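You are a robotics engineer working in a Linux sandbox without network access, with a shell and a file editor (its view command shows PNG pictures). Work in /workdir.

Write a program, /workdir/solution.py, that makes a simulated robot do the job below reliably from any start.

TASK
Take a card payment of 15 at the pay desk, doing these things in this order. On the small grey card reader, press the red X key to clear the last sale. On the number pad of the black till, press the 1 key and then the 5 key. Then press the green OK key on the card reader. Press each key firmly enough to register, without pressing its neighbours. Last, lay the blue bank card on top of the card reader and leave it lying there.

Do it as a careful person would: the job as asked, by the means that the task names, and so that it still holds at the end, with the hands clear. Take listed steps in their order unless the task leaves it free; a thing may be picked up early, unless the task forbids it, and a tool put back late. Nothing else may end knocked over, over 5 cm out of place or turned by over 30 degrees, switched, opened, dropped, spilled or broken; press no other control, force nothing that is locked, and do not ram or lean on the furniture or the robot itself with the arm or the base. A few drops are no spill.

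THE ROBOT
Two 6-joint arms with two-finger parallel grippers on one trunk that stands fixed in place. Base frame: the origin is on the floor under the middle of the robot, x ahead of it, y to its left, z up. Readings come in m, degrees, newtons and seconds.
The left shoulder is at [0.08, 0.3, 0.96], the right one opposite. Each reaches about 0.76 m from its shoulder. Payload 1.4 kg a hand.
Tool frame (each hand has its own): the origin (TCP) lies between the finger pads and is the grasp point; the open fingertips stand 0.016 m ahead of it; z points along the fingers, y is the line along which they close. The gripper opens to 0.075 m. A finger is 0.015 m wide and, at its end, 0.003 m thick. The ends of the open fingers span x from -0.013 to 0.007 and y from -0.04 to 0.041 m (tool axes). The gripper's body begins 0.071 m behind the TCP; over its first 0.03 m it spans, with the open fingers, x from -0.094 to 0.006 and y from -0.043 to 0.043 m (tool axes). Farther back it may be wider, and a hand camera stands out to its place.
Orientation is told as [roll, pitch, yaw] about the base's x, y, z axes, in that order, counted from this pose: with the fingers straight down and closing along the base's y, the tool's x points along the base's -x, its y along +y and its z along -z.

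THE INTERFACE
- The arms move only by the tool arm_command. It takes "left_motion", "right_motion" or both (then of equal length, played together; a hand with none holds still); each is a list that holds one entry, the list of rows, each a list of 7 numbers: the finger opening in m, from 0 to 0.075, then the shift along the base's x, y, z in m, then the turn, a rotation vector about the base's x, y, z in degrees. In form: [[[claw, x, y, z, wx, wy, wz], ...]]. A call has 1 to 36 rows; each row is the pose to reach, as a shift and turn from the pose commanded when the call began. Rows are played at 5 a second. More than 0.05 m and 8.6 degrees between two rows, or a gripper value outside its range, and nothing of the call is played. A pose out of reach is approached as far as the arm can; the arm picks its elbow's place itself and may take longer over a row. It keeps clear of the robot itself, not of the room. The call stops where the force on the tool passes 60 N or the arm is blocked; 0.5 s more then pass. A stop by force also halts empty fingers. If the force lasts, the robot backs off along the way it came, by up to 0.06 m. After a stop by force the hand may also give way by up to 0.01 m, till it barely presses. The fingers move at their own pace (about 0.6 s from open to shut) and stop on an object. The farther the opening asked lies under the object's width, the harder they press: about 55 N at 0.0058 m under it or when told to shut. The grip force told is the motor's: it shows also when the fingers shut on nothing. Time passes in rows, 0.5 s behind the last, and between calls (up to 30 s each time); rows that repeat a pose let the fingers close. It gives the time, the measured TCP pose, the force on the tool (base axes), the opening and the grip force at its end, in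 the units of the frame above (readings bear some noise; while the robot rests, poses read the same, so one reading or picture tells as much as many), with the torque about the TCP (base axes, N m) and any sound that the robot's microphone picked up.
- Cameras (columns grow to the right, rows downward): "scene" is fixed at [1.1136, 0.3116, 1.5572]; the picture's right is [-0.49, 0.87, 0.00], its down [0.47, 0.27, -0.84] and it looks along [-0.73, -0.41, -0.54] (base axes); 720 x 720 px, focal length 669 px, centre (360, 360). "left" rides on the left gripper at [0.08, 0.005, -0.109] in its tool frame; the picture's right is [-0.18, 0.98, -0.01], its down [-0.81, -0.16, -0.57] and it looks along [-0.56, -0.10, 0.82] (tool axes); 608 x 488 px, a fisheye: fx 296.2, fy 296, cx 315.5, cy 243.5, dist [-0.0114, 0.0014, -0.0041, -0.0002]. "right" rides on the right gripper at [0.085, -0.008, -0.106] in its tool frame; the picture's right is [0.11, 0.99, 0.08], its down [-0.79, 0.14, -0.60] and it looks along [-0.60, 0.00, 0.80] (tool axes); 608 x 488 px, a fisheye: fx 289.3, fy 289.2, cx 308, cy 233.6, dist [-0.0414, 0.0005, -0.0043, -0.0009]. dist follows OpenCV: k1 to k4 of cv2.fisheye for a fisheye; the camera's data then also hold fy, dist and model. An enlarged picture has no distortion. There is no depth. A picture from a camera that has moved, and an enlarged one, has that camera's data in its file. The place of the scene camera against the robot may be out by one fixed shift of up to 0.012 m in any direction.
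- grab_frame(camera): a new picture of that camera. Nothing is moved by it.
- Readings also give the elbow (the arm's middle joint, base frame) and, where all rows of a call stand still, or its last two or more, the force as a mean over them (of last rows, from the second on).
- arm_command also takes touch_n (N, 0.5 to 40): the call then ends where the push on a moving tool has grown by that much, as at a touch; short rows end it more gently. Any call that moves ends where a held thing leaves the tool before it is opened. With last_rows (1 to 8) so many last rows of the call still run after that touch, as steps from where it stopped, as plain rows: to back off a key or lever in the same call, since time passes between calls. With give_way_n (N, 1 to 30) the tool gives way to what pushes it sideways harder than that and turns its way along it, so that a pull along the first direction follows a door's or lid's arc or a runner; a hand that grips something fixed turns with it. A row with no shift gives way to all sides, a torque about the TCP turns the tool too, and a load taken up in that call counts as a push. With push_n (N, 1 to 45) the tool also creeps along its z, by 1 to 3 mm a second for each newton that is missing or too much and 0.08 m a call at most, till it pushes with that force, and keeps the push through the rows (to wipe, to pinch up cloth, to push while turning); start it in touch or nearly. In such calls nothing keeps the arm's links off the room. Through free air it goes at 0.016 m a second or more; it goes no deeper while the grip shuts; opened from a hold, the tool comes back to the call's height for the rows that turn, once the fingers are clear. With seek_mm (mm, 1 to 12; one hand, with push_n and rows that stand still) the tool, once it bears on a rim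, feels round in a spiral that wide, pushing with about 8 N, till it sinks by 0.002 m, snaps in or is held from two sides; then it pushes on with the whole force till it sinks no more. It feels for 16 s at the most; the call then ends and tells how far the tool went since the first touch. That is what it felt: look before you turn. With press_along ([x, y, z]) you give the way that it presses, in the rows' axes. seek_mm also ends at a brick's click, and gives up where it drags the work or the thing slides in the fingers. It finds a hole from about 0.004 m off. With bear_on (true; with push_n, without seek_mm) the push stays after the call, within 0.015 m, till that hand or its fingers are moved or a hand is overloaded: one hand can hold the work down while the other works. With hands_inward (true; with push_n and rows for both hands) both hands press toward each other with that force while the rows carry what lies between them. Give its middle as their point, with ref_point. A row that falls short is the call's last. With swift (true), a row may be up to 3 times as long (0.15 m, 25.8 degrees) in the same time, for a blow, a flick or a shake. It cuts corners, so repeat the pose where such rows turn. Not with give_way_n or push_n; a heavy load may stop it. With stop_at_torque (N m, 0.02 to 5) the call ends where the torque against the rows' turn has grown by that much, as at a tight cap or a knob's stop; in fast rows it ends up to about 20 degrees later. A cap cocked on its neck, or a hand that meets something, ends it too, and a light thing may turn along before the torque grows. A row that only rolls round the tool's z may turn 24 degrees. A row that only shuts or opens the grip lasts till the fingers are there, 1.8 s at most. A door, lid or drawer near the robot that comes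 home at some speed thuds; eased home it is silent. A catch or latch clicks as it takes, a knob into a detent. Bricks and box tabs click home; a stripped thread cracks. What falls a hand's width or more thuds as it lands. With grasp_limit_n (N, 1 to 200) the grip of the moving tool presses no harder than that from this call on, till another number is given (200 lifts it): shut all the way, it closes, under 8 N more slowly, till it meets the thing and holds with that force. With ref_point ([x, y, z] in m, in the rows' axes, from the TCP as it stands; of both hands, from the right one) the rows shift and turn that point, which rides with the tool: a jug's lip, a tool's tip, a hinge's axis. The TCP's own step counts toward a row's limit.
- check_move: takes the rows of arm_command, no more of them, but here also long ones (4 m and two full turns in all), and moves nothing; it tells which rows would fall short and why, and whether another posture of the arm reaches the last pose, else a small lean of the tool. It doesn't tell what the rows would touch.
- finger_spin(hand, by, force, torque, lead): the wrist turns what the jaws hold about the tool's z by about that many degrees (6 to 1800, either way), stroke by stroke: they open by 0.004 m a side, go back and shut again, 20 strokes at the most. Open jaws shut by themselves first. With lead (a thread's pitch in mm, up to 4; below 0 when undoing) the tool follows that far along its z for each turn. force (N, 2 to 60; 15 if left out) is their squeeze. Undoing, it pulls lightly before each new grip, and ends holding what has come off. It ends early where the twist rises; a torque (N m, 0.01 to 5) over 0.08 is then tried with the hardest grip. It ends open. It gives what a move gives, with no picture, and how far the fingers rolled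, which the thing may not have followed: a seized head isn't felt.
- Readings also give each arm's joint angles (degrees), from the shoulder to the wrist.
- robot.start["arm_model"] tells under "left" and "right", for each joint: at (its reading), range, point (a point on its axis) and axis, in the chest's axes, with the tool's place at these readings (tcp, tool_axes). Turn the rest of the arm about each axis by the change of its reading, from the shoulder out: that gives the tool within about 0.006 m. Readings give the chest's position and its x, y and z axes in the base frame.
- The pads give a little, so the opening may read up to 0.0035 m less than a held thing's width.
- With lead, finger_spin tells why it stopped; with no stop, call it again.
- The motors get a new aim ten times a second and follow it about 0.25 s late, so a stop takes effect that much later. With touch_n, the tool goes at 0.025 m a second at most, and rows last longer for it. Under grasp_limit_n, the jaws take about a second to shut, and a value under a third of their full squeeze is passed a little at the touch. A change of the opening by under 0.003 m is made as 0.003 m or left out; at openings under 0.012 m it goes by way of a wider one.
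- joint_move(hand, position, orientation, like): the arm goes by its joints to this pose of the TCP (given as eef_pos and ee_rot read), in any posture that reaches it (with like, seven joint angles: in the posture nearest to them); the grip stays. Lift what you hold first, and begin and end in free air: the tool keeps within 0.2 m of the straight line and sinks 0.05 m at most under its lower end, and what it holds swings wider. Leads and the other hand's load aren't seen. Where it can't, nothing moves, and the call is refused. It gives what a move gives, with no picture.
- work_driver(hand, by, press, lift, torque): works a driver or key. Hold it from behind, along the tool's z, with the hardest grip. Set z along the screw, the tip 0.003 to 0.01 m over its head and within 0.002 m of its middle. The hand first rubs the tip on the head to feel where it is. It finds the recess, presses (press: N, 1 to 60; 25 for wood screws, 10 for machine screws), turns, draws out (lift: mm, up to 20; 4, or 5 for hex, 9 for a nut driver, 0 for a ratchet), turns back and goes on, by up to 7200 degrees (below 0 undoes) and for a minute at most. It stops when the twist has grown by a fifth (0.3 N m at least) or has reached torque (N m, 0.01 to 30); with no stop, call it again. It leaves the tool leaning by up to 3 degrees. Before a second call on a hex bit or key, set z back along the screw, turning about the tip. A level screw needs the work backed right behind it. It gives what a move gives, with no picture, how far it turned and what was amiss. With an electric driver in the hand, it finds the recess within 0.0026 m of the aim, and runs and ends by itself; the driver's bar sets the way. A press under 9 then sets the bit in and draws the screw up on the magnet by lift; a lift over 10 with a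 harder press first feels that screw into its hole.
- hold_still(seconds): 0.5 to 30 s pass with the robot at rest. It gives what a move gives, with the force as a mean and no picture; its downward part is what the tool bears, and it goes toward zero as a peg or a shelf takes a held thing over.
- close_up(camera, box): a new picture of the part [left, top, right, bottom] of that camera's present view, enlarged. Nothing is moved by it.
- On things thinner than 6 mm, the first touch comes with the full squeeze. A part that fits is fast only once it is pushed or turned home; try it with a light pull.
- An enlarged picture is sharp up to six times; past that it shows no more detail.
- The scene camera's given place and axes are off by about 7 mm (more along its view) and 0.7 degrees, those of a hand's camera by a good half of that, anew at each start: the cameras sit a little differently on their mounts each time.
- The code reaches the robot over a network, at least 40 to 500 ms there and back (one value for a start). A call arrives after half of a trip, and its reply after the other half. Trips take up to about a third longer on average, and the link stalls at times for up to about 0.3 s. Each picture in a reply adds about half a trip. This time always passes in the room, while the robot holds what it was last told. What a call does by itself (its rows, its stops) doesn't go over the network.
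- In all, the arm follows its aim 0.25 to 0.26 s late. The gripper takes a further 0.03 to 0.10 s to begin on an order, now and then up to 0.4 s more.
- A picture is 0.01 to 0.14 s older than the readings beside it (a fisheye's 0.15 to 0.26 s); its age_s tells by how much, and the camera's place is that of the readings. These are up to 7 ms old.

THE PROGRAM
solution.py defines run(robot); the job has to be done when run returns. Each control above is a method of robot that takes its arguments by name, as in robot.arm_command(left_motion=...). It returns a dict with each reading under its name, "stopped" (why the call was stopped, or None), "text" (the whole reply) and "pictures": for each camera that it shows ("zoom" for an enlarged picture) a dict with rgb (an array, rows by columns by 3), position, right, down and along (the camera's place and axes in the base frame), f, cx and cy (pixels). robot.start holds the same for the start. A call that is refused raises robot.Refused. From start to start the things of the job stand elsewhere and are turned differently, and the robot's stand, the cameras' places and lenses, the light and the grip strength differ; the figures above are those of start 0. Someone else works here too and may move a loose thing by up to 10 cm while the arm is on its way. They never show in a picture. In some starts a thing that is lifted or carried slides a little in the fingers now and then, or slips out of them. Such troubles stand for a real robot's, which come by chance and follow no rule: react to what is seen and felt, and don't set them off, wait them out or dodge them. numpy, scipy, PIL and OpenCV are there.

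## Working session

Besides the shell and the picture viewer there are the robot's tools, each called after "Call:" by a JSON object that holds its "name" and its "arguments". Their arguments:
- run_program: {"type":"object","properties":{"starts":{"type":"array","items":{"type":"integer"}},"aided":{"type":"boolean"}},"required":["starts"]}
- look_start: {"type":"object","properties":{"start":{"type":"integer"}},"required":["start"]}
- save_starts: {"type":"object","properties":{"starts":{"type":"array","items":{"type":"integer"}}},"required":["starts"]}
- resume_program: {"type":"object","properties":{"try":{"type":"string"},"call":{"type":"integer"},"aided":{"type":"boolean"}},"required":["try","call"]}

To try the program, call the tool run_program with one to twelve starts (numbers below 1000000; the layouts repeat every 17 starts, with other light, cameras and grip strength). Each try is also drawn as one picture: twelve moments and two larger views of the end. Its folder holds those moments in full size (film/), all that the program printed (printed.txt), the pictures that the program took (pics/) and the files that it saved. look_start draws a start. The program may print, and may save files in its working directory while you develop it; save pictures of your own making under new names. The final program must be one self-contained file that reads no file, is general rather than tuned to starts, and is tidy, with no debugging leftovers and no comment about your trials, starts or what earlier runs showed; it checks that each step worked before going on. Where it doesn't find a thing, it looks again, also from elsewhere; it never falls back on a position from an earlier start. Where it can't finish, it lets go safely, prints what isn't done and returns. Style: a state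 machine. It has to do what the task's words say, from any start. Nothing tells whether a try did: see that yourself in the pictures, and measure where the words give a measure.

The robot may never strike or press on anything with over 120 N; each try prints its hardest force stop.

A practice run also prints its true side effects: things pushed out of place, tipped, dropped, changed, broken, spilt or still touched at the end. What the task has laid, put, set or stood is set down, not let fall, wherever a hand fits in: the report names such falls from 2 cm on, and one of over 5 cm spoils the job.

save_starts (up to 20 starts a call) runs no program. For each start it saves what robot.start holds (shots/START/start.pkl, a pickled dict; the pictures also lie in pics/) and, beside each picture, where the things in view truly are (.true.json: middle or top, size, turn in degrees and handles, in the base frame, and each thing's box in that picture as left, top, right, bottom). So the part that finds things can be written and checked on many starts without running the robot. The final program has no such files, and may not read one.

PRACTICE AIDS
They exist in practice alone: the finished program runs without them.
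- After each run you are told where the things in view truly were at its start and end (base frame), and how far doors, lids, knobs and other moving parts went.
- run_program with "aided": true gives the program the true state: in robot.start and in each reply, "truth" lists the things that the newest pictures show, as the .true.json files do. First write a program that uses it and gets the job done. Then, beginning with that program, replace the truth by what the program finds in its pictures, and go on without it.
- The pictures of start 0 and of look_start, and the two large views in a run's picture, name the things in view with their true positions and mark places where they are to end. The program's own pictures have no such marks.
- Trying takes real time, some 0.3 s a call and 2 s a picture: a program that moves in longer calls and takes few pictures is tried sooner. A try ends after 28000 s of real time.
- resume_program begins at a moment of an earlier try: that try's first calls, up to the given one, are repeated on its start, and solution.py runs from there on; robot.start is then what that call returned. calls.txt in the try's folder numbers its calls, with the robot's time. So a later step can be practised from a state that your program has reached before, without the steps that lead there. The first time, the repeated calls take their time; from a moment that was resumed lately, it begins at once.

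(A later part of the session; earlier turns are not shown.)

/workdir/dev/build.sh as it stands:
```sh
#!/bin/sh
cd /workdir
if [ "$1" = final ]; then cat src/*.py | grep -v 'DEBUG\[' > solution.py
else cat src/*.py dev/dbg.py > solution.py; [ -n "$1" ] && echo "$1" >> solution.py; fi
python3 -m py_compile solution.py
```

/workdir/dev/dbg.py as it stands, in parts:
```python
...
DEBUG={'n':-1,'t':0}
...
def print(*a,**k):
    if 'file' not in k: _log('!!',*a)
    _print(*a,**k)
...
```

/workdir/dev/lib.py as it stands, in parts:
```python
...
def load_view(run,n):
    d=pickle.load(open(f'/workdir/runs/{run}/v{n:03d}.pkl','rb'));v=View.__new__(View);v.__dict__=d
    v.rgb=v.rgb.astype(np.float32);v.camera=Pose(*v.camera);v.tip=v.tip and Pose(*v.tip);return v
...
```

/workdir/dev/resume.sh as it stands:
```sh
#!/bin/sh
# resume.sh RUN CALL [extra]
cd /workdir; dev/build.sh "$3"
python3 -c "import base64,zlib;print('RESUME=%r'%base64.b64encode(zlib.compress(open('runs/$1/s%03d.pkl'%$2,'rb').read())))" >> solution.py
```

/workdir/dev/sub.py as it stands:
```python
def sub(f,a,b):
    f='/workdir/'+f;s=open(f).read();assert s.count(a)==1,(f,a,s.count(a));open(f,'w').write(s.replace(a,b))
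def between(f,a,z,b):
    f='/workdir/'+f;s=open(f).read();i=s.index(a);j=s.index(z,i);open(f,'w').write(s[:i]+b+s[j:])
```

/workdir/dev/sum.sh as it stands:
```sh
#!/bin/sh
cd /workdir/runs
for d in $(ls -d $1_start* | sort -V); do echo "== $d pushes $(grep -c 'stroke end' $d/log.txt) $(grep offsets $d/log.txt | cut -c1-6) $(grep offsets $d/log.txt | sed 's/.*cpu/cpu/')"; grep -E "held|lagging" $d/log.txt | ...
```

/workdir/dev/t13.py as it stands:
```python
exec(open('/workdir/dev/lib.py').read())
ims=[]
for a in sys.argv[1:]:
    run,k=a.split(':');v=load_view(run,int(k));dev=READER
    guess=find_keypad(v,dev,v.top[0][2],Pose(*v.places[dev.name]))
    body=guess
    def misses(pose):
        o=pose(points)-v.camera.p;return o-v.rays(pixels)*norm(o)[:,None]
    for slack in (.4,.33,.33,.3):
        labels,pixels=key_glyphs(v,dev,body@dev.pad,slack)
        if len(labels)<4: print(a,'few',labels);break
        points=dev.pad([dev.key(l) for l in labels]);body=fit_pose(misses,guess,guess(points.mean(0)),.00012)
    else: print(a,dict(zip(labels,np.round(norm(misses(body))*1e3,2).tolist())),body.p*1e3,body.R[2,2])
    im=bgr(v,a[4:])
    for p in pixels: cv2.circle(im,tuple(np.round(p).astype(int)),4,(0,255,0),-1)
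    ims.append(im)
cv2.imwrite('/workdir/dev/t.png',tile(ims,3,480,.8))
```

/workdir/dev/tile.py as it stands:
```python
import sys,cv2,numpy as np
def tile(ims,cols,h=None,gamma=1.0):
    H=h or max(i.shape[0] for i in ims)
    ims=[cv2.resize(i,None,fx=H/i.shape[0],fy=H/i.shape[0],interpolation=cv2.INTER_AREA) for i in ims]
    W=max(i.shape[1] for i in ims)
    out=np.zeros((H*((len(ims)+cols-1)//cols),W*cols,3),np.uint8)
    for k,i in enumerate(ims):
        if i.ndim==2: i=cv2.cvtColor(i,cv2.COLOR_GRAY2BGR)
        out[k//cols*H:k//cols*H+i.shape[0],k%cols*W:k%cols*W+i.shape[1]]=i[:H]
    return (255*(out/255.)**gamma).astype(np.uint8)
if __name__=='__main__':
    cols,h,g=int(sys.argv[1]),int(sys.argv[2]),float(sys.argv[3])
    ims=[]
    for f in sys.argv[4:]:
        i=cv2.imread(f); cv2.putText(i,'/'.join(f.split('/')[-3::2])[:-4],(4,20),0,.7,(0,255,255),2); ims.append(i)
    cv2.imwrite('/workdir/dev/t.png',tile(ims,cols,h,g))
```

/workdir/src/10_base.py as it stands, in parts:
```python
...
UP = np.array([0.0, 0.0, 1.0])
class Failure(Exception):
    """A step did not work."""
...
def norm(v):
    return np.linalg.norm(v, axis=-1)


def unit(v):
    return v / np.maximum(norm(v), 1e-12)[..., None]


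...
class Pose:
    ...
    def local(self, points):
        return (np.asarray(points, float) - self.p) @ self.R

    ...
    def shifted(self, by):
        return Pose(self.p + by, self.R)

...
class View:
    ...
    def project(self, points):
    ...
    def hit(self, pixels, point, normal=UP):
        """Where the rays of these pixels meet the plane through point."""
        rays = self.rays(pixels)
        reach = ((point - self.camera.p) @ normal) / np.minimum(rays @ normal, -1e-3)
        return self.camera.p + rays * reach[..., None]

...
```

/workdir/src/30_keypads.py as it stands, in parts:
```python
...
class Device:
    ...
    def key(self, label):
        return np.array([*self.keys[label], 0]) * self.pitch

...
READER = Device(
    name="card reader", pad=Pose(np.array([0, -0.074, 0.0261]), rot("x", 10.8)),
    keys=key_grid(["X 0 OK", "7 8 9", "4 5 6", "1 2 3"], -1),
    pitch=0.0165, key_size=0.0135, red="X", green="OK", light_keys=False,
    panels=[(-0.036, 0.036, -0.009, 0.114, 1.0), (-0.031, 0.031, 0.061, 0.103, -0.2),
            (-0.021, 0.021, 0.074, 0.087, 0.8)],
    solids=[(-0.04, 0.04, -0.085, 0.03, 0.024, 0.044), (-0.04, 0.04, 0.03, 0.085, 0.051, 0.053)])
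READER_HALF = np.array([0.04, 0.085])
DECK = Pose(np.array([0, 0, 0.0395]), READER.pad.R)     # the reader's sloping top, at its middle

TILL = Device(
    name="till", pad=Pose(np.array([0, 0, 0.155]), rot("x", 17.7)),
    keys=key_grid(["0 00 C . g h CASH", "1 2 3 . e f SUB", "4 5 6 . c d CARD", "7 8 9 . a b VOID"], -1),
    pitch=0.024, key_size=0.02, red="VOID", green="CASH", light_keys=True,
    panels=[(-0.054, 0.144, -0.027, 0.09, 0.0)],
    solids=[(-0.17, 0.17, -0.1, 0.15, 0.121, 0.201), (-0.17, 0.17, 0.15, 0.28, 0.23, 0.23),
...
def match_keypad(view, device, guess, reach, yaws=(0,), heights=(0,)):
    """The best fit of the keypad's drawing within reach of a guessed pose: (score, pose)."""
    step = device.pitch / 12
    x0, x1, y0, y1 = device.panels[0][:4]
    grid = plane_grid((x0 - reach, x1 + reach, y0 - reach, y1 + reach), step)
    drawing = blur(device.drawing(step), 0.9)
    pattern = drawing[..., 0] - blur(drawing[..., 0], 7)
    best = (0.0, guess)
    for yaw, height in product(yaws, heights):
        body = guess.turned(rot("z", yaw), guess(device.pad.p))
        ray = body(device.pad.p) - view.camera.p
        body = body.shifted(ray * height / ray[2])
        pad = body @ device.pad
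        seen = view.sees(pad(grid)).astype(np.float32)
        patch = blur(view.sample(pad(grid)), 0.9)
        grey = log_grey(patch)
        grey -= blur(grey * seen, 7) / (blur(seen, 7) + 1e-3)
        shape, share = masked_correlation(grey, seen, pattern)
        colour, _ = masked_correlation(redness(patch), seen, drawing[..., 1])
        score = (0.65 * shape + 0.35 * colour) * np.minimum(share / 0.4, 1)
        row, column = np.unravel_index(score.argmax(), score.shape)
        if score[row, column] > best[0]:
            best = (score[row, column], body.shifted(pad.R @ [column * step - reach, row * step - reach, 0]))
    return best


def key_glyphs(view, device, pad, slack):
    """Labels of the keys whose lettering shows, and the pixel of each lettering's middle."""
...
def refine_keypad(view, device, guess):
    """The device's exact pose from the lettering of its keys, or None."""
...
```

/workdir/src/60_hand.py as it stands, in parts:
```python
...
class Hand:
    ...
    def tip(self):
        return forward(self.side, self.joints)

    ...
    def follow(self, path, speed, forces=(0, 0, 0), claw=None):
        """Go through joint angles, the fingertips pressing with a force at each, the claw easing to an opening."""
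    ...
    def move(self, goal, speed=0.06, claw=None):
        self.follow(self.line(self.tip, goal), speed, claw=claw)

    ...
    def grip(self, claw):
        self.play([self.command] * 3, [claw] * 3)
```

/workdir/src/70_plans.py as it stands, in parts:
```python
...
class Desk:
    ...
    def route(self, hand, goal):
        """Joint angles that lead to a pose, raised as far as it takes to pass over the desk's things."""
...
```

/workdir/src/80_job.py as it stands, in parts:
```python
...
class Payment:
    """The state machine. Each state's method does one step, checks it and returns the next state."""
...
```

Call:
{"name": "run_program", "arguments": {"starts": [110,205,206,208,215,218,219], "aided": true}}

```text
start 110: the program ran to its end; ended at 215 s after 119 calls; force stops 0; side effects: none; picture: runs/030_start110/film.png
truly, at the start (base frame, m): card reader cancel key middle [0.573, 0.037, 0.915], slid to -0.0 (shut 0.0, open 0.002); till one key middle [0.664, -0.258, 1.051], slid to -0.0 (shut 0.0, open 0.002); till five key middle [0.687, -0.281, 1.059], slid to -0.0 (shut 0.0, open 0.002); card reader enter key middle [0.606, 0.039, 0.915], slid to -0.0 (shut 0.0, open 0.002); bank card middle [0.458, 0.302, 0.891], turned 158.0 degrees; card reader middle [0.586, 0.111, 0.917], turned 3.0 degrees; salad token middle [0.39, 0.347, 0.893], turned 40.0 degrees; salad token middle [0.39, 0.418, 0.893], turned -118.0 degrees; salad token middle [0.456, 0.427, 0.893], turned -79.0 degrees; salad token middle [0.424, 0.546, 0.893], turned -55.0 degrees; grow kit middle [0.502, -0.248, 0.613], turned -55.0 degrees; card reader five key middle [0.588, 0.07, 0.921], slid to -0.0 (shut 0.0, open 0.002); grow kit middle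 [0.467, 0.087, 0.613], turned -85.0 degrees; grow kit middle [0.499, -0.434, 0.613], turned -67.0 degrees; salad token middle [0.501, 0.564, 0.893], turned -19.0 degrees; till cash drawer middle [0.69, -0.282, 0.927], slid to 0.0 (shut 0.0, open 0.3)
truly, at the end (base frame, m): card reader cancel key middle [0.573, 0.037, 0.915], slid to -0.0 (shut 0.0, open 0.002); till one key middle [0.664, -0.258, 1.051], slid to -0.0 (shut 0.0, open 0.002); till five key middle [0.687, -0.281, 1.059], slid to -0.0 (shut 0.0, open 0.002); card reader enter key middle [0.606, 0.039, 0.915], slid to -0.0 (shut 0.0, open 0.002); bank card middle [0.597, 0.104, 0.925], turned -179.0 degrees; card reader middle [0.586, 0.111, 0.917], turned 3.0 degrees; salad token middle [0.39, 0.418, 0.893], turned -118.0 degrees; salad token middle [0.39, 0.347, 0.893], turned 40.0 degrees; salad token middle [0.456, 0.427, 0.893], turned -79.0 degrees; salad token middle [0.424, 0.546, 0.893], turned -55.0 degrees; salad token middle [0.501, 0.564, 0.893], turned -19.0 degrees; till cash key middle [0.645, -0.402, 1.044], slid to -0.0 (shut 0.0, open 0.002); index card middle [0.573, 0.57, 0.891], turned -58.0 degrees
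truly, parts that move: card reader cancel key slides from 0 (shut) to 2 (open) mm: -0 at the start, -0 to 2 on the way, -0 at the end; till one key slides from 0 (shut) to 2 (open) mm: -0 at the start, -0 to 2 on the way, -0 at the end; till five key slides from 0 (shut) to 2 (open) mm: -0 at the start, -0 to 2 on the way, -0 at the end; card reader enter key slides from 0 (shut) to 2 (open) mm: -0 at the start, -0 to 2 on the way, -0 at the end; card reader five key slides from 0 (shut) to 2 (open) mm: -0 at the start, -0 to -0 on the way, -0 at the end; till cash drawer slides from 0 (shut) to 300 (open) mm: 0 at the start, 0 to 0 on the way, 0 at the end; till cash key slides from 0 (shut) to 2 (open) mm: -0 at the start, -0 to -0 on the way, -0 at the end; till void key slides from 0 (shut) to 2 (open) mm: -0 at the start, -0 to -0 on the way, -0 at the end
The payment is taken and the card lies on the card reader.

start 205: the program ran to its end; ended at 225 s after 127 calls; force stops 0; side effects: none; picture: runs/030_start205/film.png
truly, at the start (base frame, m): card reader cancel key middle [0.387, 0.107, 0.919], slid to -0.0 (shut 0.0, open 0.002); till one key middle [0.602, -0.317, 1.055], slid to -0.0 (shut 0.0, open 0.002); till five key middle [0.623, -0.342, 1.063], slid to -0.0 (shut 0.0, open 0.002); card reader enter key middle [0.375, 0.077, 0.919], slid to -0.0 (shut 0.0, open 0.002); bank card middle [0.521, 0.287, 0.895], turned -110.0 degrees; card reader middle [0.449, 0.065, 0.921], turned -112.0 degrees; salad token middle [0.38, 0.432, 0.897], turned -19.0 degrees; salad token middle [0.472, 0.336, 0.897], turned -77.0 degrees; salad token middle [0.471, 0.4, 0.897], turned -115.0 degrees; card reader five key middle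 [0.411, 0.08, 0.925], slid to -0.0 (shut 0.0, open 0.002); salad token middle [0.393, 0.518, 0.897], turned -150.0 degrees; salad token middle [0.487, 0.469, 0.897], turned 172.0 degrees; till cash key middle [0.57, -0.459, 1.048], slid to -0.0 (shut 0.0, open 0.002); till void key middle [0.639, -0.464, 1.07], slid to -0.0 (shut 0.0, open 0.002); index card middle [0.585, 0.575, 0.895], turned -97.0 degrees; till cash drawer middle [0.625, -0.344, 0.931], slid to 0.0 (shut 0.0, open 0.3)
truly, at the end (base frame, m): card reader cancel key middle [0.387, 0.107, 0.919], slid to -0.0 (shut 0.0, open 0.002); till one key middle [0.602, -0.317, 1.055], slid to -0.0 (shut 0.0, open 0.002); till five key middle [0.623, -0.342, 1.063], slid to -0.0 (shut 0.0, open 0.002); card reader enter key middle [0.375, 0.077, 0.919], slid to -0.0 (shut 0.0, open 0.002); bank card middle [0.424, 0.081, 0.929], turned -150.0 degrees; card reader middle [0.449, 0.065, 0.921], turned -112.0 degrees; salad token middle [0.38, 0.432, 0.897], turned -19.0 degrees; salad token middle [0.393, 0.518, 0.897], turned -150.0 degrees; salad token middle [0.471, 0.4, 0.897], turned -115.0 degrees; salad token middle [0.472, 0.336, 0.897], turned -77.0 degrees; salad token middle [0.487, 0.469, 0.897], turned 172.0 degrees; till cash key middle [0.57, -0.459, 1.048], slid to -0.0 (shut 0.0, open 0.002); till void key middle [0.639, -0.464, 1.07], slid to -0.0 (shut 0.0, open 0.002); card reader five key middle [0.411, 0.08, 0.925], slid to -0.0 (shut 0.0, open 0.002); index card middle [0.585, 0.575, 0.895], turned -97.0 degrees; till cash drawer middle [0.625, -0.344, 0.931], slid to 0.0 (shut 0.0, open 0.3)
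truly, parts that move: card reader cancel key slides from 0 (shut) to 2 (open) mm: -0 at the start, -0 to 2 on the way, -0 at the end; till one key slides from 0 (shut) to 2 (open) mm: -0 at the start, -0 to 2 on the way, -0 at the end; till five key slides from 0 (shut) to 2 (open) mm: -0 at the start, -0 to 2 on the way, -0 at the end; card reader enter key slides from 0 (shut) to 2 (open) mm: -0 at the start, -0 to 2 on the way, -0 at the end; card reader five key slides from 0 (shut) to 2 (open) mm: -0 at the start, -0 to -0 on the way, -0 at the end; till cash key slides from 0 (shut) to 2 (open) mm: -0 at the start, -0 to -0 on the way, -0 at the end; till void key slides from 0 (shut) to 2 (open) mm: -0 at the start, -0 to -0 on the way, -0 at the end; till cash drawer slides from 0 (shut) to 300 (open) mm: 0 at the start, 0 to 0 on the way, 0 at the end
The payment is taken and the card lies on the card reader.

start 206: the program ran to its end; ended at 201 s after 115 calls; force stops 0; side effects: none; picture: runs/030_start206/film.png
truly, at the start (base frame, m): card reader cancel key middle [0.664, 0.166, 0.927], slid to -0.0 (shut 0.0, open 0.002); till one key middle [0.617, -0.203, 1.064], slid to -0.0 (shut 0.0, open 0.002); till five key middle [0.639, -0.228, 1.071], slid to -0.0 (shut 0.0, open 0.002); card reader enter key middle [0.632, 0.174, 0.927], slid to -0.0 (shut 0.0, open 0.002); bank card middle [0.449, 0.159, 0.903], turned -23.0 degrees; card reader middle [0.63, 0.099, 0.929], turned 166.0 degrees; salad token middle [0.425, 0.386, 0.905], turned -62.0 degrees; salad token middle [0.46, 0.465, 0.905], turned -138.0 degrees; salad token middle [0.473, 0.526, 0.905], turned 99.0 degrees; salad token middle [0.434, 0.605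, 0.905], turned -151.0 degrees; index card middle [0.572, 0.503, 0.904], turned -130.0 degrees; till cash key middle [0.588, -0.346, 1.056], slid to -0.0 (shut 0.0, open 0.002); card reader five key middle [0.64, 0.139, 0.933], slid to -0.0 (shut 0.0, open 0.002); rubber stamp middle [0.724, 0.334, 0.942], turned -72.0 degrees; till void key middle [0.656, -0.349, 1.078], slid to -0.0 (shut 0.0, open 0.002)
truly, at the end (base frame, m): card reader cancel key middle [0.667, 0.165, 0.927], slid to -0.0 (shut 0.0, open 0.002); till one key middle [0.617, -0.203, 1.064], slid to -0.0 (shut 0.0, open 0.002); till five key middle [0.639, -0.228, 1.071], slid to -0.0 (shut 0.0, open 0.002); card reader enter key middle [0.635, 0.174, 0.927], slid to -0.0 (shut 0.0, open 0.002); bank card middle [0.637, 0.12, 0.938], turned -1.0 degrees; card reader middle [0.631, 0.098, 0.929], turned 165.0 degrees; salad token middle [0.425, 0.386, 0.905], turned -62.0 degrees; salad token middle [0.46, 0.465, 0.905], turned -138.0 degrees; salad token middle [0.473, 0.526, 0.905], turned 99.0 degrees; salad token middle [0.434, 0.605, 0.905], turned -151.0 degrees; till cash key middle [0.588, -0.346, 1.056], slid to -0.0 (shut 0.0, open 0.002); index card middle [0.572, 0.503, 0.904], turned -130.0 degrees; till void key middle [0.656, -0.349, 1.078], slid to -0.0 (shut 0.0, open 0.002); salad token middle [0.48, 0.702, 0.905], turned -67.0 degrees; till cash drawer middle [0.641, -0.23, 0.939], slid to 0.0 (shut 0.0, open 0.3)
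truly, parts that move: card reader cancel key slides from 0 (shut) to 2 (open) mm: -0 at the start, -0 to 2 on the way, -0 at the end; till one key slides from 0 (shut) to 2 (open) mm: -0 at the start, -0 to 2 on the way, -0 at the end; till five key slides from 0 (shut) to 2 (open) mm: -0 at the start, -0 to 2 on the way, -0 at the end; card reader enter key slides from 0 (shut) to 2 (open) mm: -0 at the start, -0 to 2 on the way, -0 at the end; till cash key slides from 0 (shut) to 2 (open) mm: -0 at the start, -0 to -0 on the way, -0 at the end; card reader five key slides from 0 (shut) to 2 (open) mm: -0 at the start, -0 to -0 on the way, -0 at the end; till void key slides from 0 (shut) to 2 (open) mm: -0 at the start, -0 to -0 on the way, -0 at the end; till cash drawer slides from 0 (shut) to 300 (open) mm: 0 at the start, 0 to 0 on the way, 0 at the end
The payment is taken and the card lies on the card reader.

start 208: the program ran to its end; ended at 243 s after 119 calls; force stops 0; side effects: none; picture: runs/030_start208/film.png
truly, at the start (base frame, m): card reader cancel key middle [0.441, 0.136, 0.923], slid to -0.0 (shut 0.0, open 0.002); till one key middle [0.637, -0.306, 1.06], slid to -0.0 (shut 0.0, open 0.002); till five key middle [0.657, -0.333, 1.067], slid to -0.0 (shut 0.0, open 0.002); card reader enter key middle [0.427, 0.107, 0.923], slid to -0.0 (shut 0.0, open 0.002); bank card middle [0.536, 0.246, 0.899], turned 80.0 degrees; card reader middle [0.5, 0.089, 0.925], turned -116.0 degrees; salad token middle [0.455, 0.434, 0.901], turned -71.0 degrees; salad token middle [0.523, 0.34, 0.901], turned -55.0 degrees; card reader five key middle [0.463, 0.107, 0.929], slid to -0.0 (shut 0.0, open 0.002); salad token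 middle [0.556, 0.432, 0.901], turned 175.0 degrees; salad token middle [0.53, 0.542, 0.901], turned -14.0 degrees; till cash key middle [0.598, -0.447, 1.052], slid to -0.0 (shut 0.0, open 0.002); salad token middle [0.57, 0.586, 0.901], turned -103.0 degrees; till void key middle [0.667, -0.454, 1.074], slid to -0.0 (shut 0.0, open 0.002)
truly, at the end (base frame, m): card reader cancel key middle [0.444, 0.135, 0.923], slid to -0.0 (shut 0.0, open 0.002); till one key middle [0.637, -0.306, 1.06], slid to -0.0 (shut 0.0, open 0.002); till five key middle [0.657, -0.333, 1.067], slid to -0.0 (shut 0.0, open 0.002); card reader enter key middle [0.429, 0.106, 0.923], slid to -0.0 (shut 0.0, open 0.002); bank card middle [0.483, 0.104, 0.934], turned 41.0 degrees; card reader middle [0.502, 0.088, 0.925], turned -116.0 degrees; salad token middle [0.455, 0.434, 0.901], turned -71.0 degrees; salad token middle [0.523, 0.34, 0.901], turned -55.0 degrees; till cash key middle [0.598, -0.447, 1.052], slid to -0.0 (shut 0.0, open 0.002); salad token middle [0.556, 0.432, 0.901], turned 175.0 degrees; salad token middle [0.53, 0.542, 0.901], turned -14.0 degrees; card reader five key middle [0.465, 0.106, 0.929], slid to -0.0 (shut 0.0, open 0.002); salad token middle [0.57, 0.586, 0.901], turned -103.0 degrees; till void key middle [0.667, -0.454, 1.074], slid to -0.0 (shut 0.0, open 0.002); till cash drawer middle [0.659, -0.334, 0.935], slid to 0.0 (shut 0.0, open 0.3)
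truly, parts that move: card reader cancel key slides from 0 (shut) to 2 (open) mm: -0 at the start, -0 to 2 on the way, -0 at the end; till one key slides from 0 (shut) to 2 (open) mm: -0 at the start, -0 to 2 on the way, -0 at the end; till five key slides from 0 (shut) to 2 (open) mm: -0 at the start, -0 to 2 on the way, -0 at the end; card reader enter key slides from 0 (shut) to 2 (open) mm: -0 at the start, -0 to 2 on the way, -0 at the end; card reader five key slides from 0 (shut) to 2 (open) mm: -0 at the start, -0 to -0 on the way, -0 at the end; till cash key slides from 0 (shut) to 2 (open) mm: -0 at the start, -0 to -0 on the way, -0 at the end; till void key slides from 0 (shut) to 2 (open) mm: -0 at the start, -0 to -0 on the way, -0 at the end; till cash drawer slides from 0 (shut) to 300 (open) mm: 0 at the start, 0 to 0 on the way, 0 at the end
The payment is taken and the card lies on the card reader.

start 215: the program ran to its end; ended at 239 s after 140 calls; force stops 0; side effects: none; picture: runs/030_start215/film.png
truly, at the start (base frame, m): card reader cancel key middle [0.594, 0.215, 0.934], slid to -0.0 (shut 0.0, open 0.002); till one key middle [0.678, -0.095, 1.07], slid to -0.0 (shut 0.0, open 0.002); till five key middle [0.704, -0.117, 1.078], slid to -0.0 (shut 0.0, open 0.002); card reader enter key middle [0.616, 0.239, 0.934], slid to -0.0 (shut 0.0, open 0.002); bank card middle [0.43, 0.422, 0.91], turned 125.0 degrees; card reader middle [0.549, 0.275, 0.936], turned 49.0 degrees; salad token middle [0.375, 0.516, 0.912], turned 173.0 degrees; salad token middle [0.358, 0.628, 0.912], turned 16.0 degrees; salad token middle [0.353, 0.712, 0.912], turned -121.0 degrees; salad token middle [0.43, 0.705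, 0.912], turned -161.0 degrees; grow kit middle [0.544, -0.311, 0.634], turned -57.0 degrees; grow kit middle [0.569, -0.124, 0.634], turned -91.0 degrees; card reader five key middle [0.58, 0.248, 0.94], slid to -0.0 (shut 0.0, open 0.002); till cash key middle [0.671, -0.241, 1.063], slid to -0.0 (shut 0.0, open 0.002); till cash drawer middle [0.706, -0.118, 0.946], slid to 0.0 (shut 0.0, open 0.3)
truly, at the end (base frame, m): card reader cancel key middle [0.594, 0.215, 0.934], slid to -0.0 (shut 0.0, open 0.002); till one key middle [0.678, -0.095, 1.07], slid to -0.0 (shut 0.0, open 0.002); till five key middle [0.704, -0.117, 1.078], slid to -0.0 (shut 0.0, open 0.002); card reader enter key middle [0.616, 0.24, 0.934], slid to -0.0 (shut 0.0, open 0.002); bank card middle [0.56, 0.276, 0.945], turned -133.0 degrees; card reader middle [0.549, 0.275, 0.936], turned 49.0 degrees; salad token middle [0.375, 0.516, 0.912], turned 173.0 degrees; salad token middle [0.358, 0.628, 0.912], turned 16.0 degrees; salad token middle [0.433, 0.629, 0.912], turned -141.0 degrees; salad token middle [0.353, 0.712, 0.912], turned -121.0 degrees; salad token middle [0.43, 0.705, 0.912], turned -161.0 degrees; card reader five key middle [0.58, 0.248, 0.94], slid to -0.0 (shut 0.0, open 0.002)
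truly, parts that move: card reader cancel key slides from 0 (shut) to 2 (open) mm: -0 at the start, -0 to 2 on the way, -0 at the end; till one key slides from 0 (shut) to 2 (open) mm: -0 at the start, -0 to 2 on the way, -0 at the end; till five key slides from 0 (shut) to 2 (open) mm: -0 at the start, -0 to 2 on the way, -0 at the end; card reader enter key slides from 0 (shut) to 2 (open) mm: -0 at the start, -0 to 2 on the way, -0 at the end; card reader five key slides from 0 (shut) to 2 (open) mm: -0 at the start, -0 to -0 on the way, -0 at the end; till cash key slides from 0 (shut) to 2 (open) mm: -0 at the start, -0 to -0 on the way, -0 at the end; till cash drawer slides from 0 (shut) to 300 (open) mm: 0 at the start, 0 to 0 on the way, 0 at the end; till void key slides from 0 (shut) to 2 (open) mm: -0 at the start, -0 to -0 on the way, -0 at the end
The payment is taken and the card lies on the card reader.

start 218: the program ran to its end; ended at 217 s after 122 calls; force stops 0; side effects: none; picture: runs/030_start218/film.png
truly, at the start (base frame, m): card reader cancel key middle [0.571, 0.039, 0.929], slid to -0.0 (shut 0.0, open 0.002); till one key middle [0.658, -0.279, 1.065], slid to -0.0 (shut 0.0, open 0.002); till five key middle [0.678, -0.305, 1.072], slid to -0.0 (shut 0.0, open 0.002); card reader enter key middle [0.602, 0.026, 0.929], slid to -0.0 (shut 0.0, open 0.002); bank card middle [0.555, 0.282, 0.905], turned -10.0 degrees; card reader middle [0.613, 0.101, 0.931], turned -22.0 degrees; salad token middle [0.496, 0.334, 0.907], turned -84.0 degrees; salad token middle [0.459, 0.448, 0.907], turned -84.0 degrees; salad token middle [0.55, 0.411, 0.907], turned -131.0 degrees; salad token middle [0.526,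 0.514, 0.907], turned -107.0 degrees; till cash key middle [0.622, -0.421, 1.058], slid to -0.0 (shut 0.0, open 0.002); card reader five key middle [0.598, 0.063, 0.935], slid to -0.0 (shut 0.0, open 0.002); salad token middle [0.592, 0.59, 0.907], turned -147.0 degrees; index card middle [0.654, 0.537, 0.905], turned -124.0 degrees
truly, at the end (base frame, m): card reader cancel key middle [0.572, 0.039, 0.929], slid to -0.0 (shut 0.0, open 0.002); till one key middle [0.658, -0.279, 1.065], slid to -0.0 (shut 0.0, open 0.002); till five key middle [0.678, -0.305, 1.072], slid to -0.0 (shut 0.0, open 0.002); card reader enter key middle [0.603, 0.027, 0.929], slid to -0.0 (shut 0.0, open 0.002); bank card middle [0.611, 0.091, 0.941], turned -19.0 degrees; card reader middle [0.614, 0.101, 0.931], turned -21.0 degrees; salad token middle [0.459, 0.448, 0.907], turned -84.0 degrees; salad token middle [0.496, 0.334, 0.907], turned -84.0 degrees; salad token middle [0.526, 0.514, 0.907], turned -107.0 degrees; salad token middle [0.55, 0.411, 0.907], turned -131.0 degrees; till cash key middle [0.622, -0.421, 1.058], slid to -0.0 (shut 0.0, open 0.002); salad token middle [0.592, 0.59, 0.907], turned -147.0 degrees; till void key middle [0.69, -0.427, 1.08], slid to -0.0 (shut 0.0, open 0.002)
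truly, parts that move: card reader cancel key slides from 0 (shut) to 2 (open) mm: -0 at the start, -0 to 2 on the way, -0 at the end; till one key slides from 0 (shut) to 2 (open) mm: -0 at the start, -0 to 2 on the way, -0 at the end; till five key slides from 0 (shut) to 2 (open) mm: -0 at the start, -0 to 2 on the way, -0 at the end; card reader enter key slides from 0 (shut) to 2 (open) mm: -0 at the start, -0 to 2 on the way, -0 at the end; till cash key slides from 0 (shut) to 2 (open) mm: -0 at the start, -0 to -0 on the way, -0 at the end; card reader five key slides from 0 (shut) to 2 (open) mm: -0 at the start, -0 to -0 on the way, -0 at the end; till void key slides from 0 (shut) to 2 (open) mm: -0 at the start, -0 to -0 on the way, -0 at the end; till cash drawer slides from 0 (shut) to 300 (open) mm: 0 at the start, 0 to 0 on the way, 0 at the end
The payment is taken and the card lies on the card reader.

start 219: the program ran to its end; ended at 217 s after 121 calls; force stops 0; side effects: none; picture: runs/030_start219/film.png
truly, at the start (base frame, m): card reader cancel key middle [0.681, 0.144, 0.916], slid to -0.0 (shut 0.0, open 0.002); till one key middle [0.635, -0.188, 1.053], slid to -0.0 (shut 0.0, open 0.002); till five key middle [0.657, -0.214, 1.06], slid to -0.0 (shut 0.0, open 0.002); card reader enter key middle [0.653, 0.128, 0.916], slid to -0.0 (shut 0.0, open 0.002); bank card middle [0.411, 0.258, 0.892], turned 166.0 degrees; card reader middle [0.703, 0.072, 0.918], turned -150.0 degrees; salad token middle [0.446, 0.422, 0.894], turned -17.0 degrees; salad token middle [0.465, 0.495, 0.894], turned 132.0 degrees; salad token middle [0.42, 0.601, 0.894], turned 7.0 degrees; till cash key middle [0.603, -0.331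, 1.045], slid to -0.0 (shut 0.0, open 0.002); salad token middle [0.475, 0.638, 0.894], turned 74.0 degrees; salad token middle [0.55, 0.615, 0.894], turned -141.0 degrees; card reader five key middle [0.683, 0.108, 0.922], slid to -0.0 (shut 0.0, open 0.002)
truly, at the end (base frame, m): card reader cancel key middle [0.682, 0.144, 0.916], slid to -0.0 (shut 0.0, open 0.002); till one key middle [0.635, -0.188, 1.053], slid to -0.0 (shut 0.0, open 0.002); till five key middle [0.657, -0.214, 1.06], slid to -0.0 (shut 0.0, open 0.002); card reader enter key middle [0.654, 0.128, 0.916], slid to -0.0 (shut 0.0, open 0.002); bank card middle [0.701, 0.096, 0.927], turned -176.0 degrees; card reader middle [0.704, 0.072, 0.918], turned -151.0 degrees; salad token middle [0.446, 0.422, 0.894], turned -17.0 degrees; salad token middle [0.465, 0.495, 0.894], turned 132.0 degrees; salad token middle [0.42, 0.601, 0.894], turned 7.0 degrees; till cash key middle [0.603, -0.331, 1.045], slid to -0.0 (shut 0.0, open 0.002); salad token middle [0.475, 0.638, 0.894], turned 74.0 degrees; salad token middle [0.55, 0.615, 0.894], turned -141.0 degrees; till void key middle [0.672, -0.335, 1.067], slid to -0.0 (shut 0.0, open 0.002); index card middle [0.623, 0.6, 0.893], turned -68.0 degrees
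truly, parts that move: card reader cancel key slides from 0 (shut) to 2 (open) mm: -0 at the start, -0 to 2 on the way, -0 at the end; till one key slides from 0 (shut) to 2 (open) mm: -0 at the start, -0 to 2 on the way, -0 at the end; till five key slides from 0 (shut) to 2 (open) mm: -0 at the start, -0 to 2 on the way, -0 at the end; card reader enter key slides from 0 (shut) to 2 (open) mm: -0 at the start, -0 to 2 on the way, -0 at the end; till cash key slides from 0 (shut) to 2 (open) mm: -0 at the start, -0 to -0 on the way, -0 at the end; card reader five key slides from 0 (shut) to 2 (open) mm: -0 at the start, -0 to -0 on the way, -0 at the end; till void key slides from 0 (shut) to 2 (open) mm: -0 at the start, -0 to -0 on the way, -0 at the end; till cash drawer slides from 0 (shut) to 300 (open) mm: 0 at the start, 0 to 0 on the way, 0 at the end
Trouble while pressing OK on the card reader: the card reader did not show clearly where it was expected
The payment is taken and the card lies on the card reader.
```

```bash
cd /workdir && dev/sum.sh 030 | grep -E "==|on reader|deck" | cut -c1-46 | paste - - - ; grep -h pressed runs/030_start*/log.txt | sed 's/.*pressed//; s/\] \[.*/]/; s/  */ /g' | paste - - - - ; grep -h -B4 -A2 Trouble runs/030_start219/log.txt | cut -c1-120; grep -h "missed by" runs/030_start*/log.txt | sed 's/.*missed by \[//; s/\]//' | awk '{d=sqrt($1*$1+$2*$2); printf "%.0f ", d}'; k=$(grep -B1 Trouble runs/030_start219/log.txt | grep -o 'v[0-9]* None' | tr -dc 0-9); python3 dev/t13.py 030_start219:$k 030_start219:$((k-1)) 030_start219:$((k+2))
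```

```text
== 030_start110 pushes 5 215.2  cpu 15.65	   on reader [10.6 -7.6 34.5] -2 tilt 11 reade	209.4 on deck 0.91 0.3 [10. -8.  0.] 0.0
== 030_start205 pushes 6 224.7  cpu 15.98	   on reader [ -5.5 -29.2  34.5] -38 tilt 7 re	218.9 on deck 0.93 0.35 [ -6. -28.   0.] -40.0
== 030_start206 pushes 3 200.9  cpu 13.86	   on reader [ -0.1 -22.8  35.5] 14 tilt 5 rea	194.6 on deck 0.87 0.29 [  0. -22.   0.] 15.0
== 030_start208 pushes 4 243.0  cpu 15.26	   on reader [ -6.1 -24.1  35.5] -23 tilt 6 re	236.5 on deck 0.95 0.35 [ -6. -22.   0.] -20.0
== 030_start215 pushes 7 239.3  cpu 18.52	   on reader [ 8.  -7.6 35.5] -2 tilt 11 reade	234.2 on deck 0.9 0.27 [ 8. -6.  0.] 0.0
== 030_start218 pushes 4 217.0  cpu 14.77	   on reader [  0.8 -10.4  36.5] 2 tilt 6 read	210.5 on deck 0.86 0.34 [  2. -14.   0.] 0.0
== 030_start219 pushes 3 216.5  cpu 16.3	   on reader [ -9.  -22.4  35.5] -25 tilt 7 re	210.0 on deck 0.93 0.32 [-12. -20.   0.] -25.0
 1 [-1.5 0.3 -4.8]	 1 [-0.2 -0.2 -6.5]	 2 [-0.4 1.7 -6.7]	 2 [-0.8 0.9 -4.3]
 1 [-0.4 0.8 -2.8]	 1 [ 0.8 -0.7 -4.8]	 2 [-0.1 0.4 -5.3]	 2 [-0.8 -0.3 -2.8]
 1 [ 0.5 -2.1 -5.4]	 1 [ 1. -0.7 -5.4]	 2 [ 0. -0.6 -4.7]	 2 [-0.4 -0.8 -5.6]
 1 [-0.6 -0.4 -3.5]	 1 [-0.3 -0.5 -4.2]	 2 [-1.3 -0.6 -5. ]	 2 [ 1.7 0.7 -2.9]
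 1 [-1. -0.4 -5.6]	 1 [-0.3 -2.7 -5.7]	 2 [ 0.2 -0.8 -5.7]	 2 [-1.4 -0.9 -5.7]
 1 [-1.8 0.8 -6.1]	 1 [-0.9 -1.3 -6.6]	 2 [ 0.6 -0.1 -5.8]	 2 [ 0.2 0.2 -5.8]
 1 [-0.4 -1.3 -4.5]	 1 [ 0.7 0.3 -4.8]	 2 [-0.1 1.4 -5.3]	 2 [-0.1 -1.1 -4. ]
 86.2 plan 3.6 [-15.9  46.6  57.9  40.  -19.7  85.2]
 91.4   measure card reader v20 [695.7  64.4 894.4] -150 0.74
 97.1 aim [645.  117.3 922.6] [-0.4 -0.7 19.2]
 97.1   measure card reader v22 None None 0.71
 97.1 !! Trouble while pressing OK on the card reader: the card reader did not show clearly where it was expected
 97.1 == CONFIRM call 59
 97.1 plan 4.2 [ -14.5   44.    64.2   37.5    7.3 -100.6]
5 14 12 4 10 6 4 11 6 11 2 3 5 3 11 8 6 3 3 6 3 3 9 7 9 8 8 6 8 1 12 1 7 8 1 2 1 7 3 030_start219:22 {'X': 0.19, '0': 0.23, 'OK': 0.31, '7': 0.12, '8': 0.22, '4': 0.05, '5': 0.45, '6': 0.18, '1': 0.21, '2': 0.1, '3': 0.02} [695.5  66.4 895.6] 0.9999909087966016
030_start219:21 few []
030_start219:24 {'X': 0.36, '0': 0.18, 'OK': 0.33, '7': 0.15, '8': 0.16, '9': 0.16, '4': 0.04, '5': 0.43, '6': 0.11, '1': 0.09, '2': 0.14, '3': 0.07} [698.1  67.9 896.7] 0.9999713772386324
```

View /workdir/dev/t.png

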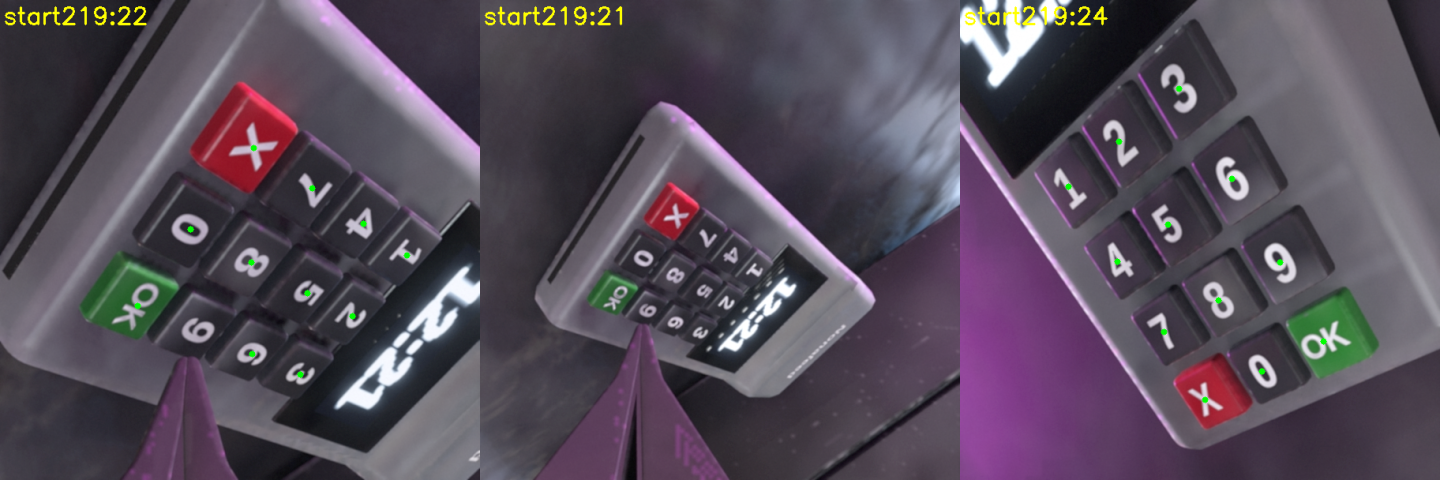

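```bash
cd /workdir && cat > dev/t15.py <<'E'
exec(open('/workdir/dev/lib.py').read())
v=load_view('030_start219',21);w=load_view('030_start219',22)
exp=Pose(*v.places['card reader']);rough=Pose(*w.places['card reader'])
print(exp.p*1e3,exp.yaw,rough.p*1e3,rough.yaw)
K=READER.pad([READER.key(l) for l in READER.keys])
good=refine_keypad(w,READER,exp);print(good.p*1e3)
print((w.project(rough(K))-w.project(good(K))).mean(0), norm(w.project(good(K[0]))-w.project(good(K[1]))))
for s in (.4,.5,.6): print(key_glyphs(w,READER,rough@READER.pad,s)[0])
import re
errs=[]
for d in sorted(glob.glob('runs/030_start*')):
    for name,k in re.findall(r'measure (card reader|till) v(\d+) \[',open(d+'/log.txt').read()):
        dev=READER if name!='till' else TILL
        w=load_view(d[5:],int(k));rough=Pose(*w.places[name]);good=refine_keypad(w,dev,rough)
        P=dev.number_block;pad=good@dev.pad
        e=pad.local(w.hit(w.project(rough(P)),pad.p,pad.R[:,2]))-pad.local(good(P))
        ray=unit(w.camera.p-good(P.mean(0)))@pad.R
        errs.append((round(float(abs(e.mean(0)).max()/dev.key_size),2),name,np.round(e.mean(0)[:2]*1e3,1).tolist(),np.round(ray[:2]/ray[2],2).tolist()))
for e in sorted(errs)[::-1][:14]: print(e)
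E
python3 dev/t15.py
```

```text
[695.7  64.4 894.4] -150.4232587964255 [693.3  70.1 893.2] -150.4232587964255
[695.7  65.9 895.5]
[-25.  -15.1] 129.76255389750438
[]
['X', '0', 'OK', '7', '8', '9', '4', '5', '1', '2', '3']
['X', '0', 'OK', '7', '8', '9', '5']
(0.37, 'card reader', [1.2, -5.0], [0.31, -0.78])
(0.36, 'card reader', [4.8, -1.9], [1.26, 0.2])
(0.32, 'card reader', [4.3, -2.0], [1.08, 0.16])
(0.31, 'card reader', [1.1, -4.2], [0.2, -0.74])
(0.29, 'card reader', [0.1, -3.9], [-0.17, -0.75])
(0.28, 'card reader', [3.7, -1.1], [0.82, 0.01])
(0.27, 'card reader', [3.6, -1.8], [0.93, 0.2])
(0.26, 'card reader', [2.0, -3.5], [0.76, -0.43])
(0.26, 'card reader', [0.9, -3.5], [0.35, -0.63])
(0.25, 'card reader', [3.4, -2.7], [0.8, -0.42])
(0.25, 'card reader', [-1.7, 3.3], [-0.5, 0.93])
(0.23, 'card reader', [-3.1, -1.6], [-0.85, -0.09])
(0.22, 'card reader', [3.0, -0.9], [0.82, 0.09])
(0.21, 'card reader', [-2.8, -2.2], [-0.82, -0.19])
```

```bash
cd /workdir && python3 - <<'E'
exec(open('dev/sub.py').read())
sub('src/30_keypads.py',"""    body = guess
    for slack""","""    body = guess.shifted(KEY_HEIGHT * UP)
    for slack""")
sub('src/30_keypads.py',"""READER_HALF = np.array([0.04, 0.085])
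""","""READER_HALF = np.array([0.04, 0.085])
KEY_HEIGHT = 0.003                                      # over the panel, which a rough fit goes by
""")
sub('dev/t15.py',"w.project(rough(P)),pad.p","w.project(rough(P)+.003*UP),pad.p")
E
python3 dev/t15.py | sed -n '7,14p'
```

```text
(0.23, 'card reader', [1.4, -3.0], [-0.45, 0.75])
(0.18, 'card reader', [1.0, -2.4], [0.19, 0.61])
(0.16, 'card reader', [0.3, -2.2], [0.31, -0.78])
(0.15, 'card reader', [1.3, -2.0], [1.26, 0.21])
(0.15, 'card reader', [1.3, -2.0], [1.08, 0.16])
(0.15, 'card reader', [0.4, -2.0], [0.4, 0.55])
(0.14, 'card reader', [1.0, -1.9], [0.92, 0.2])
(0.14, 'card reader', [0.3, -1.8], [-0.16, 0.5])
```

```bash
cd /workdir && cat > dev/e3.py <<'E'
_travel=Payment.travel
def _lossy(self,hand,goal):
    if len(hand.load) and not DEBUG.get('lost'):
        DEBUG['lost']=1
        path=self.desk.route(hand,goal)
        hand.follow([hand.joints+SHARE*(path[-1]-hand.joints)],.1)
        hand.grip(.04);hand.move(hand.tip.shifted(.02*UP));hand.grip(0.)
        raise Failure('test: let go')
    _travel(self,hand,goal)
Payment.travel=_lossy
E
c=$(grep "== LAY" runs/030_start218/log.txt | awk '{print $NF}'); echo $c; grep "== LAY" runs/030_start206/log.txt runs/030_start208/log.txt; dev/resume.sh 030_start218 $c "SHARE=0.6;$(cat dev/e3.py)"
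```

```text
109
runs/030_start206/log.txt:170.4 == LAY_CARD call 103
runs/030_start208/log.txt:202.3 == LAY_CARD call 107
```

Call:
{"name": "resume_program", "arguments": {"try": "030_start218", "call": 109, "aided": true}}

```text
start 218: the program ran to its end; ended at 316 s after 63 calls; force stops 0; side effects: none; picture: runs/031_start218/film.png
truly, at the start (base frame, m): card reader cancel key middle [0.571, 0.039, 0.929], slid to -0.0 (shut 0.0, open 0.002); till one key middle [0.658, -0.279, 1.065], slid to -0.0 (shut 0.0, open 0.002); till five key middle [0.678, -0.305, 1.072], slid to -0.0 (shut 0.0, open 0.002); card reader enter key middle [0.602, 0.026, 0.929], slid to -0.0 (shut 0.0, open 0.002); bank card middle [0.555, 0.282, 0.905], turned -10.0 degrees; card reader middle [0.613, 0.101, 0.931], turned -22.0 degrees; salad token middle [0.496, 0.334, 0.907], turned -84.0 degrees; salad token middle [0.459, 0.448, 0.907], turned -84.0 degrees; salad token middle [0.55, 0.411, 0.907], turned -131.0 degrees; salad token middle [0.526, 0.514, 0.907], turned -107.0 degrees; till cash key middle [0.622, -0.421, 1.058], slid to -0.0 (shut 0.0, open 0.002); card reader five key middle [0.598, 0.063, 0.935], slid to -0.0 (shut 0.0, open 0.002); salad token middle [0.592, 0.59, 0.907], turned -147.0 degrees; index card middle [0.654, 0.537, 0.905], turned -124.0 degrees
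truly, at the end (base frame, m): card reader cancel key middle [0.572, 0.039, 0.929], slid to -0.0 (shut 0.0, open 0.002); till one key middle [0.658, -0.279, 1.065], slid to -0.0 (shut 0.0, open 0.002); till five key middle [0.678, -0.305, 1.072], slid to -0.0 (shut 0.0, open 0.002); card reader enter key middle [0.603, 0.027, 0.929], slid to -0.0 (shut 0.0, open 0.002); bank card middle [0.619, 0.091, 0.939], turned -23.0 degrees; card reader middle [0.614, 0.101, 0.931], turned -21.0 degrees; salad token middle [0.459, 0.448, 0.907], turned -84.0 degrees; salad token middle [0.496, 0.334, 0.907], turned -84.0 degrees; salad token middle [0.526, 0.514, 0.907], turned -107.0 degrees; salad token middle [0.55, 0.411, 0.907], turned -131.0 degrees; till cash key middle [0.622, -0.421, 1.058], slid to -0.0 (shut 0.0, open 0.002); salad token middle [0.592, 0.59, 0.907], turned -147.0 degrees; till void key middle [0.69, -0.427, 1.08], slid to -0.0 (shut 0.0, open 0.002)
truly, parts that move: card reader cancel key slides from 0 (shut) to 2 (open) mm: -0 at the start, -0 to 2 on the way, -0 at the end; till one key slides from 0 (shut) to 2 (open) mm: -0 at the start, -0 to 2 on the way, -0 at the end; till five key slides from 0 (shut) to 2 (open) mm: -0 at the start, -0 to 2 on the way, -0 at the end; card reader enter key slides from 0 (shut) to 2 (open) mm: -0 at the start, -0 to 2 on the way, -0 at the end; till cash key slides from 0 (shut) to 2 (open) mm: -0 at the start, -0 to -0 on the way, -0 at the end; card reader five key slides from 0 (shut) to 2 (open) mm: -0 at the start, -0 to -0 on the way, -0 at the end; till void key slides from 0 (shut) to 2 (open) mm: -0 at the start, -0 to -0 on the way, -0 at the end; till cash drawer slides from 0 (shut) to 300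 (open) mm: 0 at the start, 0 to 0 on the way, 0 at the end
Trouble while laying the card on the card reader: test: let go
Trouble while checking that the card lies on the card reader: the card does not show on the card reader
The payment is taken and the card lies on the card reader.
```

```bash
cd /workdir && grep -E "deck|held" runs/031_start218/log.txt | cut -c1-100; dev/resume.sh 030_start218 109 "MAIN=lambda j:j.finish()"
```

```text
193.4 on deck 0.0 0.05 [ 6. 20.  0.] 80.0
200.4 on deck 0.01 0.05 [  4. -38.   0.] 70.0
276.4   held 0.0 57.6 46.2 in hand [ 1.5  0.4 30.7] dip 23 lag [ 1.  -1.1  1.6]
292.1   held 0.0 57.0 46.2 in hand [ 2.7  0.2 36.3] dip 19 lag [ 0.7 -0.5  5.7]
309.6 on deck 0.92 0.32 [ 6. -6.  0.] 0.0
```

Call:
{"name": "resume_program", "arguments": {"try": "030_start218", "call": 109, "aided": true}}

```text
start 218: the program ran to its end; ended at 202 s after 8 calls; force stops 0; side effects: none; picture: runs/032_start218/film.png
truly, at the start (base frame, m): card reader cancel key middle [0.571, 0.039, 0.929], slid to -0.0 (shut 0.0, open 0.002); till one key middle [0.658, -0.279, 1.065], slid to -0.0 (shut 0.0, open 0.002); till five key middle [0.678, -0.305, 1.072], slid to -0.0 (shut 0.0, open 0.002); card reader enter key middle [0.602, 0.026, 0.929], slid to -0.0 (shut 0.0, open 0.002); bank card middle [0.555, 0.282, 0.905], turned -10.0 degrees; card reader middle [0.613, 0.101, 0.931], turned -22.0 degrees; salad token middle [0.496, 0.334, 0.907], turned -84.0 degrees; salad token middle [0.459, 0.448, 0.907], turned -84.0 degrees; salad token middle [0.55, 0.411, 0.907], turned -131.0 degrees; salad token middle [0.526, 0.514, 0.907], turned -107.0 degrees; till cash key middle [0.622, -0.421, 1.058], slid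 to -0.0 (shut 0.0, open 0.002); card reader five key middle [0.598, 0.063, 0.935], slid to -0.0 (shut 0.0, open 0.002); salad token middle [0.592, 0.59, 0.907], turned -147.0 degrees; index card middle [0.654, 0.537, 0.905], turned -124.0 degrees
truly, at the end (base frame, m): card reader cancel key middle [0.572, 0.039, 0.929], slid to -0.0 (shut 0.0, open 0.002); till one key middle [0.658, -0.279, 1.065], slid to -0.0 (shut 0.0, open 0.002); till five key middle [0.678, -0.305, 1.072], slid to -0.0 (shut 0.0, open 0.002); card reader enter key middle [0.603, 0.027, 0.929], slid to -0.0 (shut 0.0, open 0.002); bank card middle [0.422, 0.296, 0.905], turned -13.0 degrees; card reader middle [0.614, 0.101, 0.931], turned -21.0 degrees; salad token middle [0.459, 0.448, 0.907], turned -84.0 degrees; salad token middle [0.496, 0.334, 0.907], turned -84.0 degrees; salad token middle [0.526, 0.514, 0.907], turned -107.0 degrees; salad token middle [0.55, 0.411, 0.907], turned -131.0 degrees; till cash key middle [0.622, -0.421, 1.058], slid to -0.0 (shut 0.0, open 0.002); salad token middle [0.592, 0.59, 0.907], turned -147.0 degrees; till void key middle [0.69, -0.427, 1.08], slid to -0.0 (shut 0.0, open 0.002)
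truly, parts that move: card reader cancel key slides from 0 (shut) to 2 (open) mm: -0 at the start, -0 to -0 on the way, -0 at the end; till one key slides from 0 (shut) to 2 (open) mm: -0 at the start, -0 to -0 on the way, -0 at the end; till five key slides from 0 (shut) to 2 (open) mm: -0 at the start, -0 to -0 on the way, -0 at the end; card reader enter key slides from 0 (shut) to 2 (open) mm: -0 at the start, -0 to -0 on the way, -0 at the end; till cash key slides from 0 (shut) to 2 (open) mm: -0 at the start, -0 to -0 on the way, -0 at the end; card reader five key slides from 0 (shut) to 2 (open) mm: -0 at the start, -0 to -0 on the way, -0 at the end; bags drawer slides from 0 (shut) to 334 (open) mm: 0 at the start, 0 to 0 on the way, 0 at the end; till void key slides from 0 (shut) to 2 (open) mm: -0 at the start, -0 to -0 on the way, -0 at the end
Not done: laying the card on the card reader; checking that the card lies on the card reader
```

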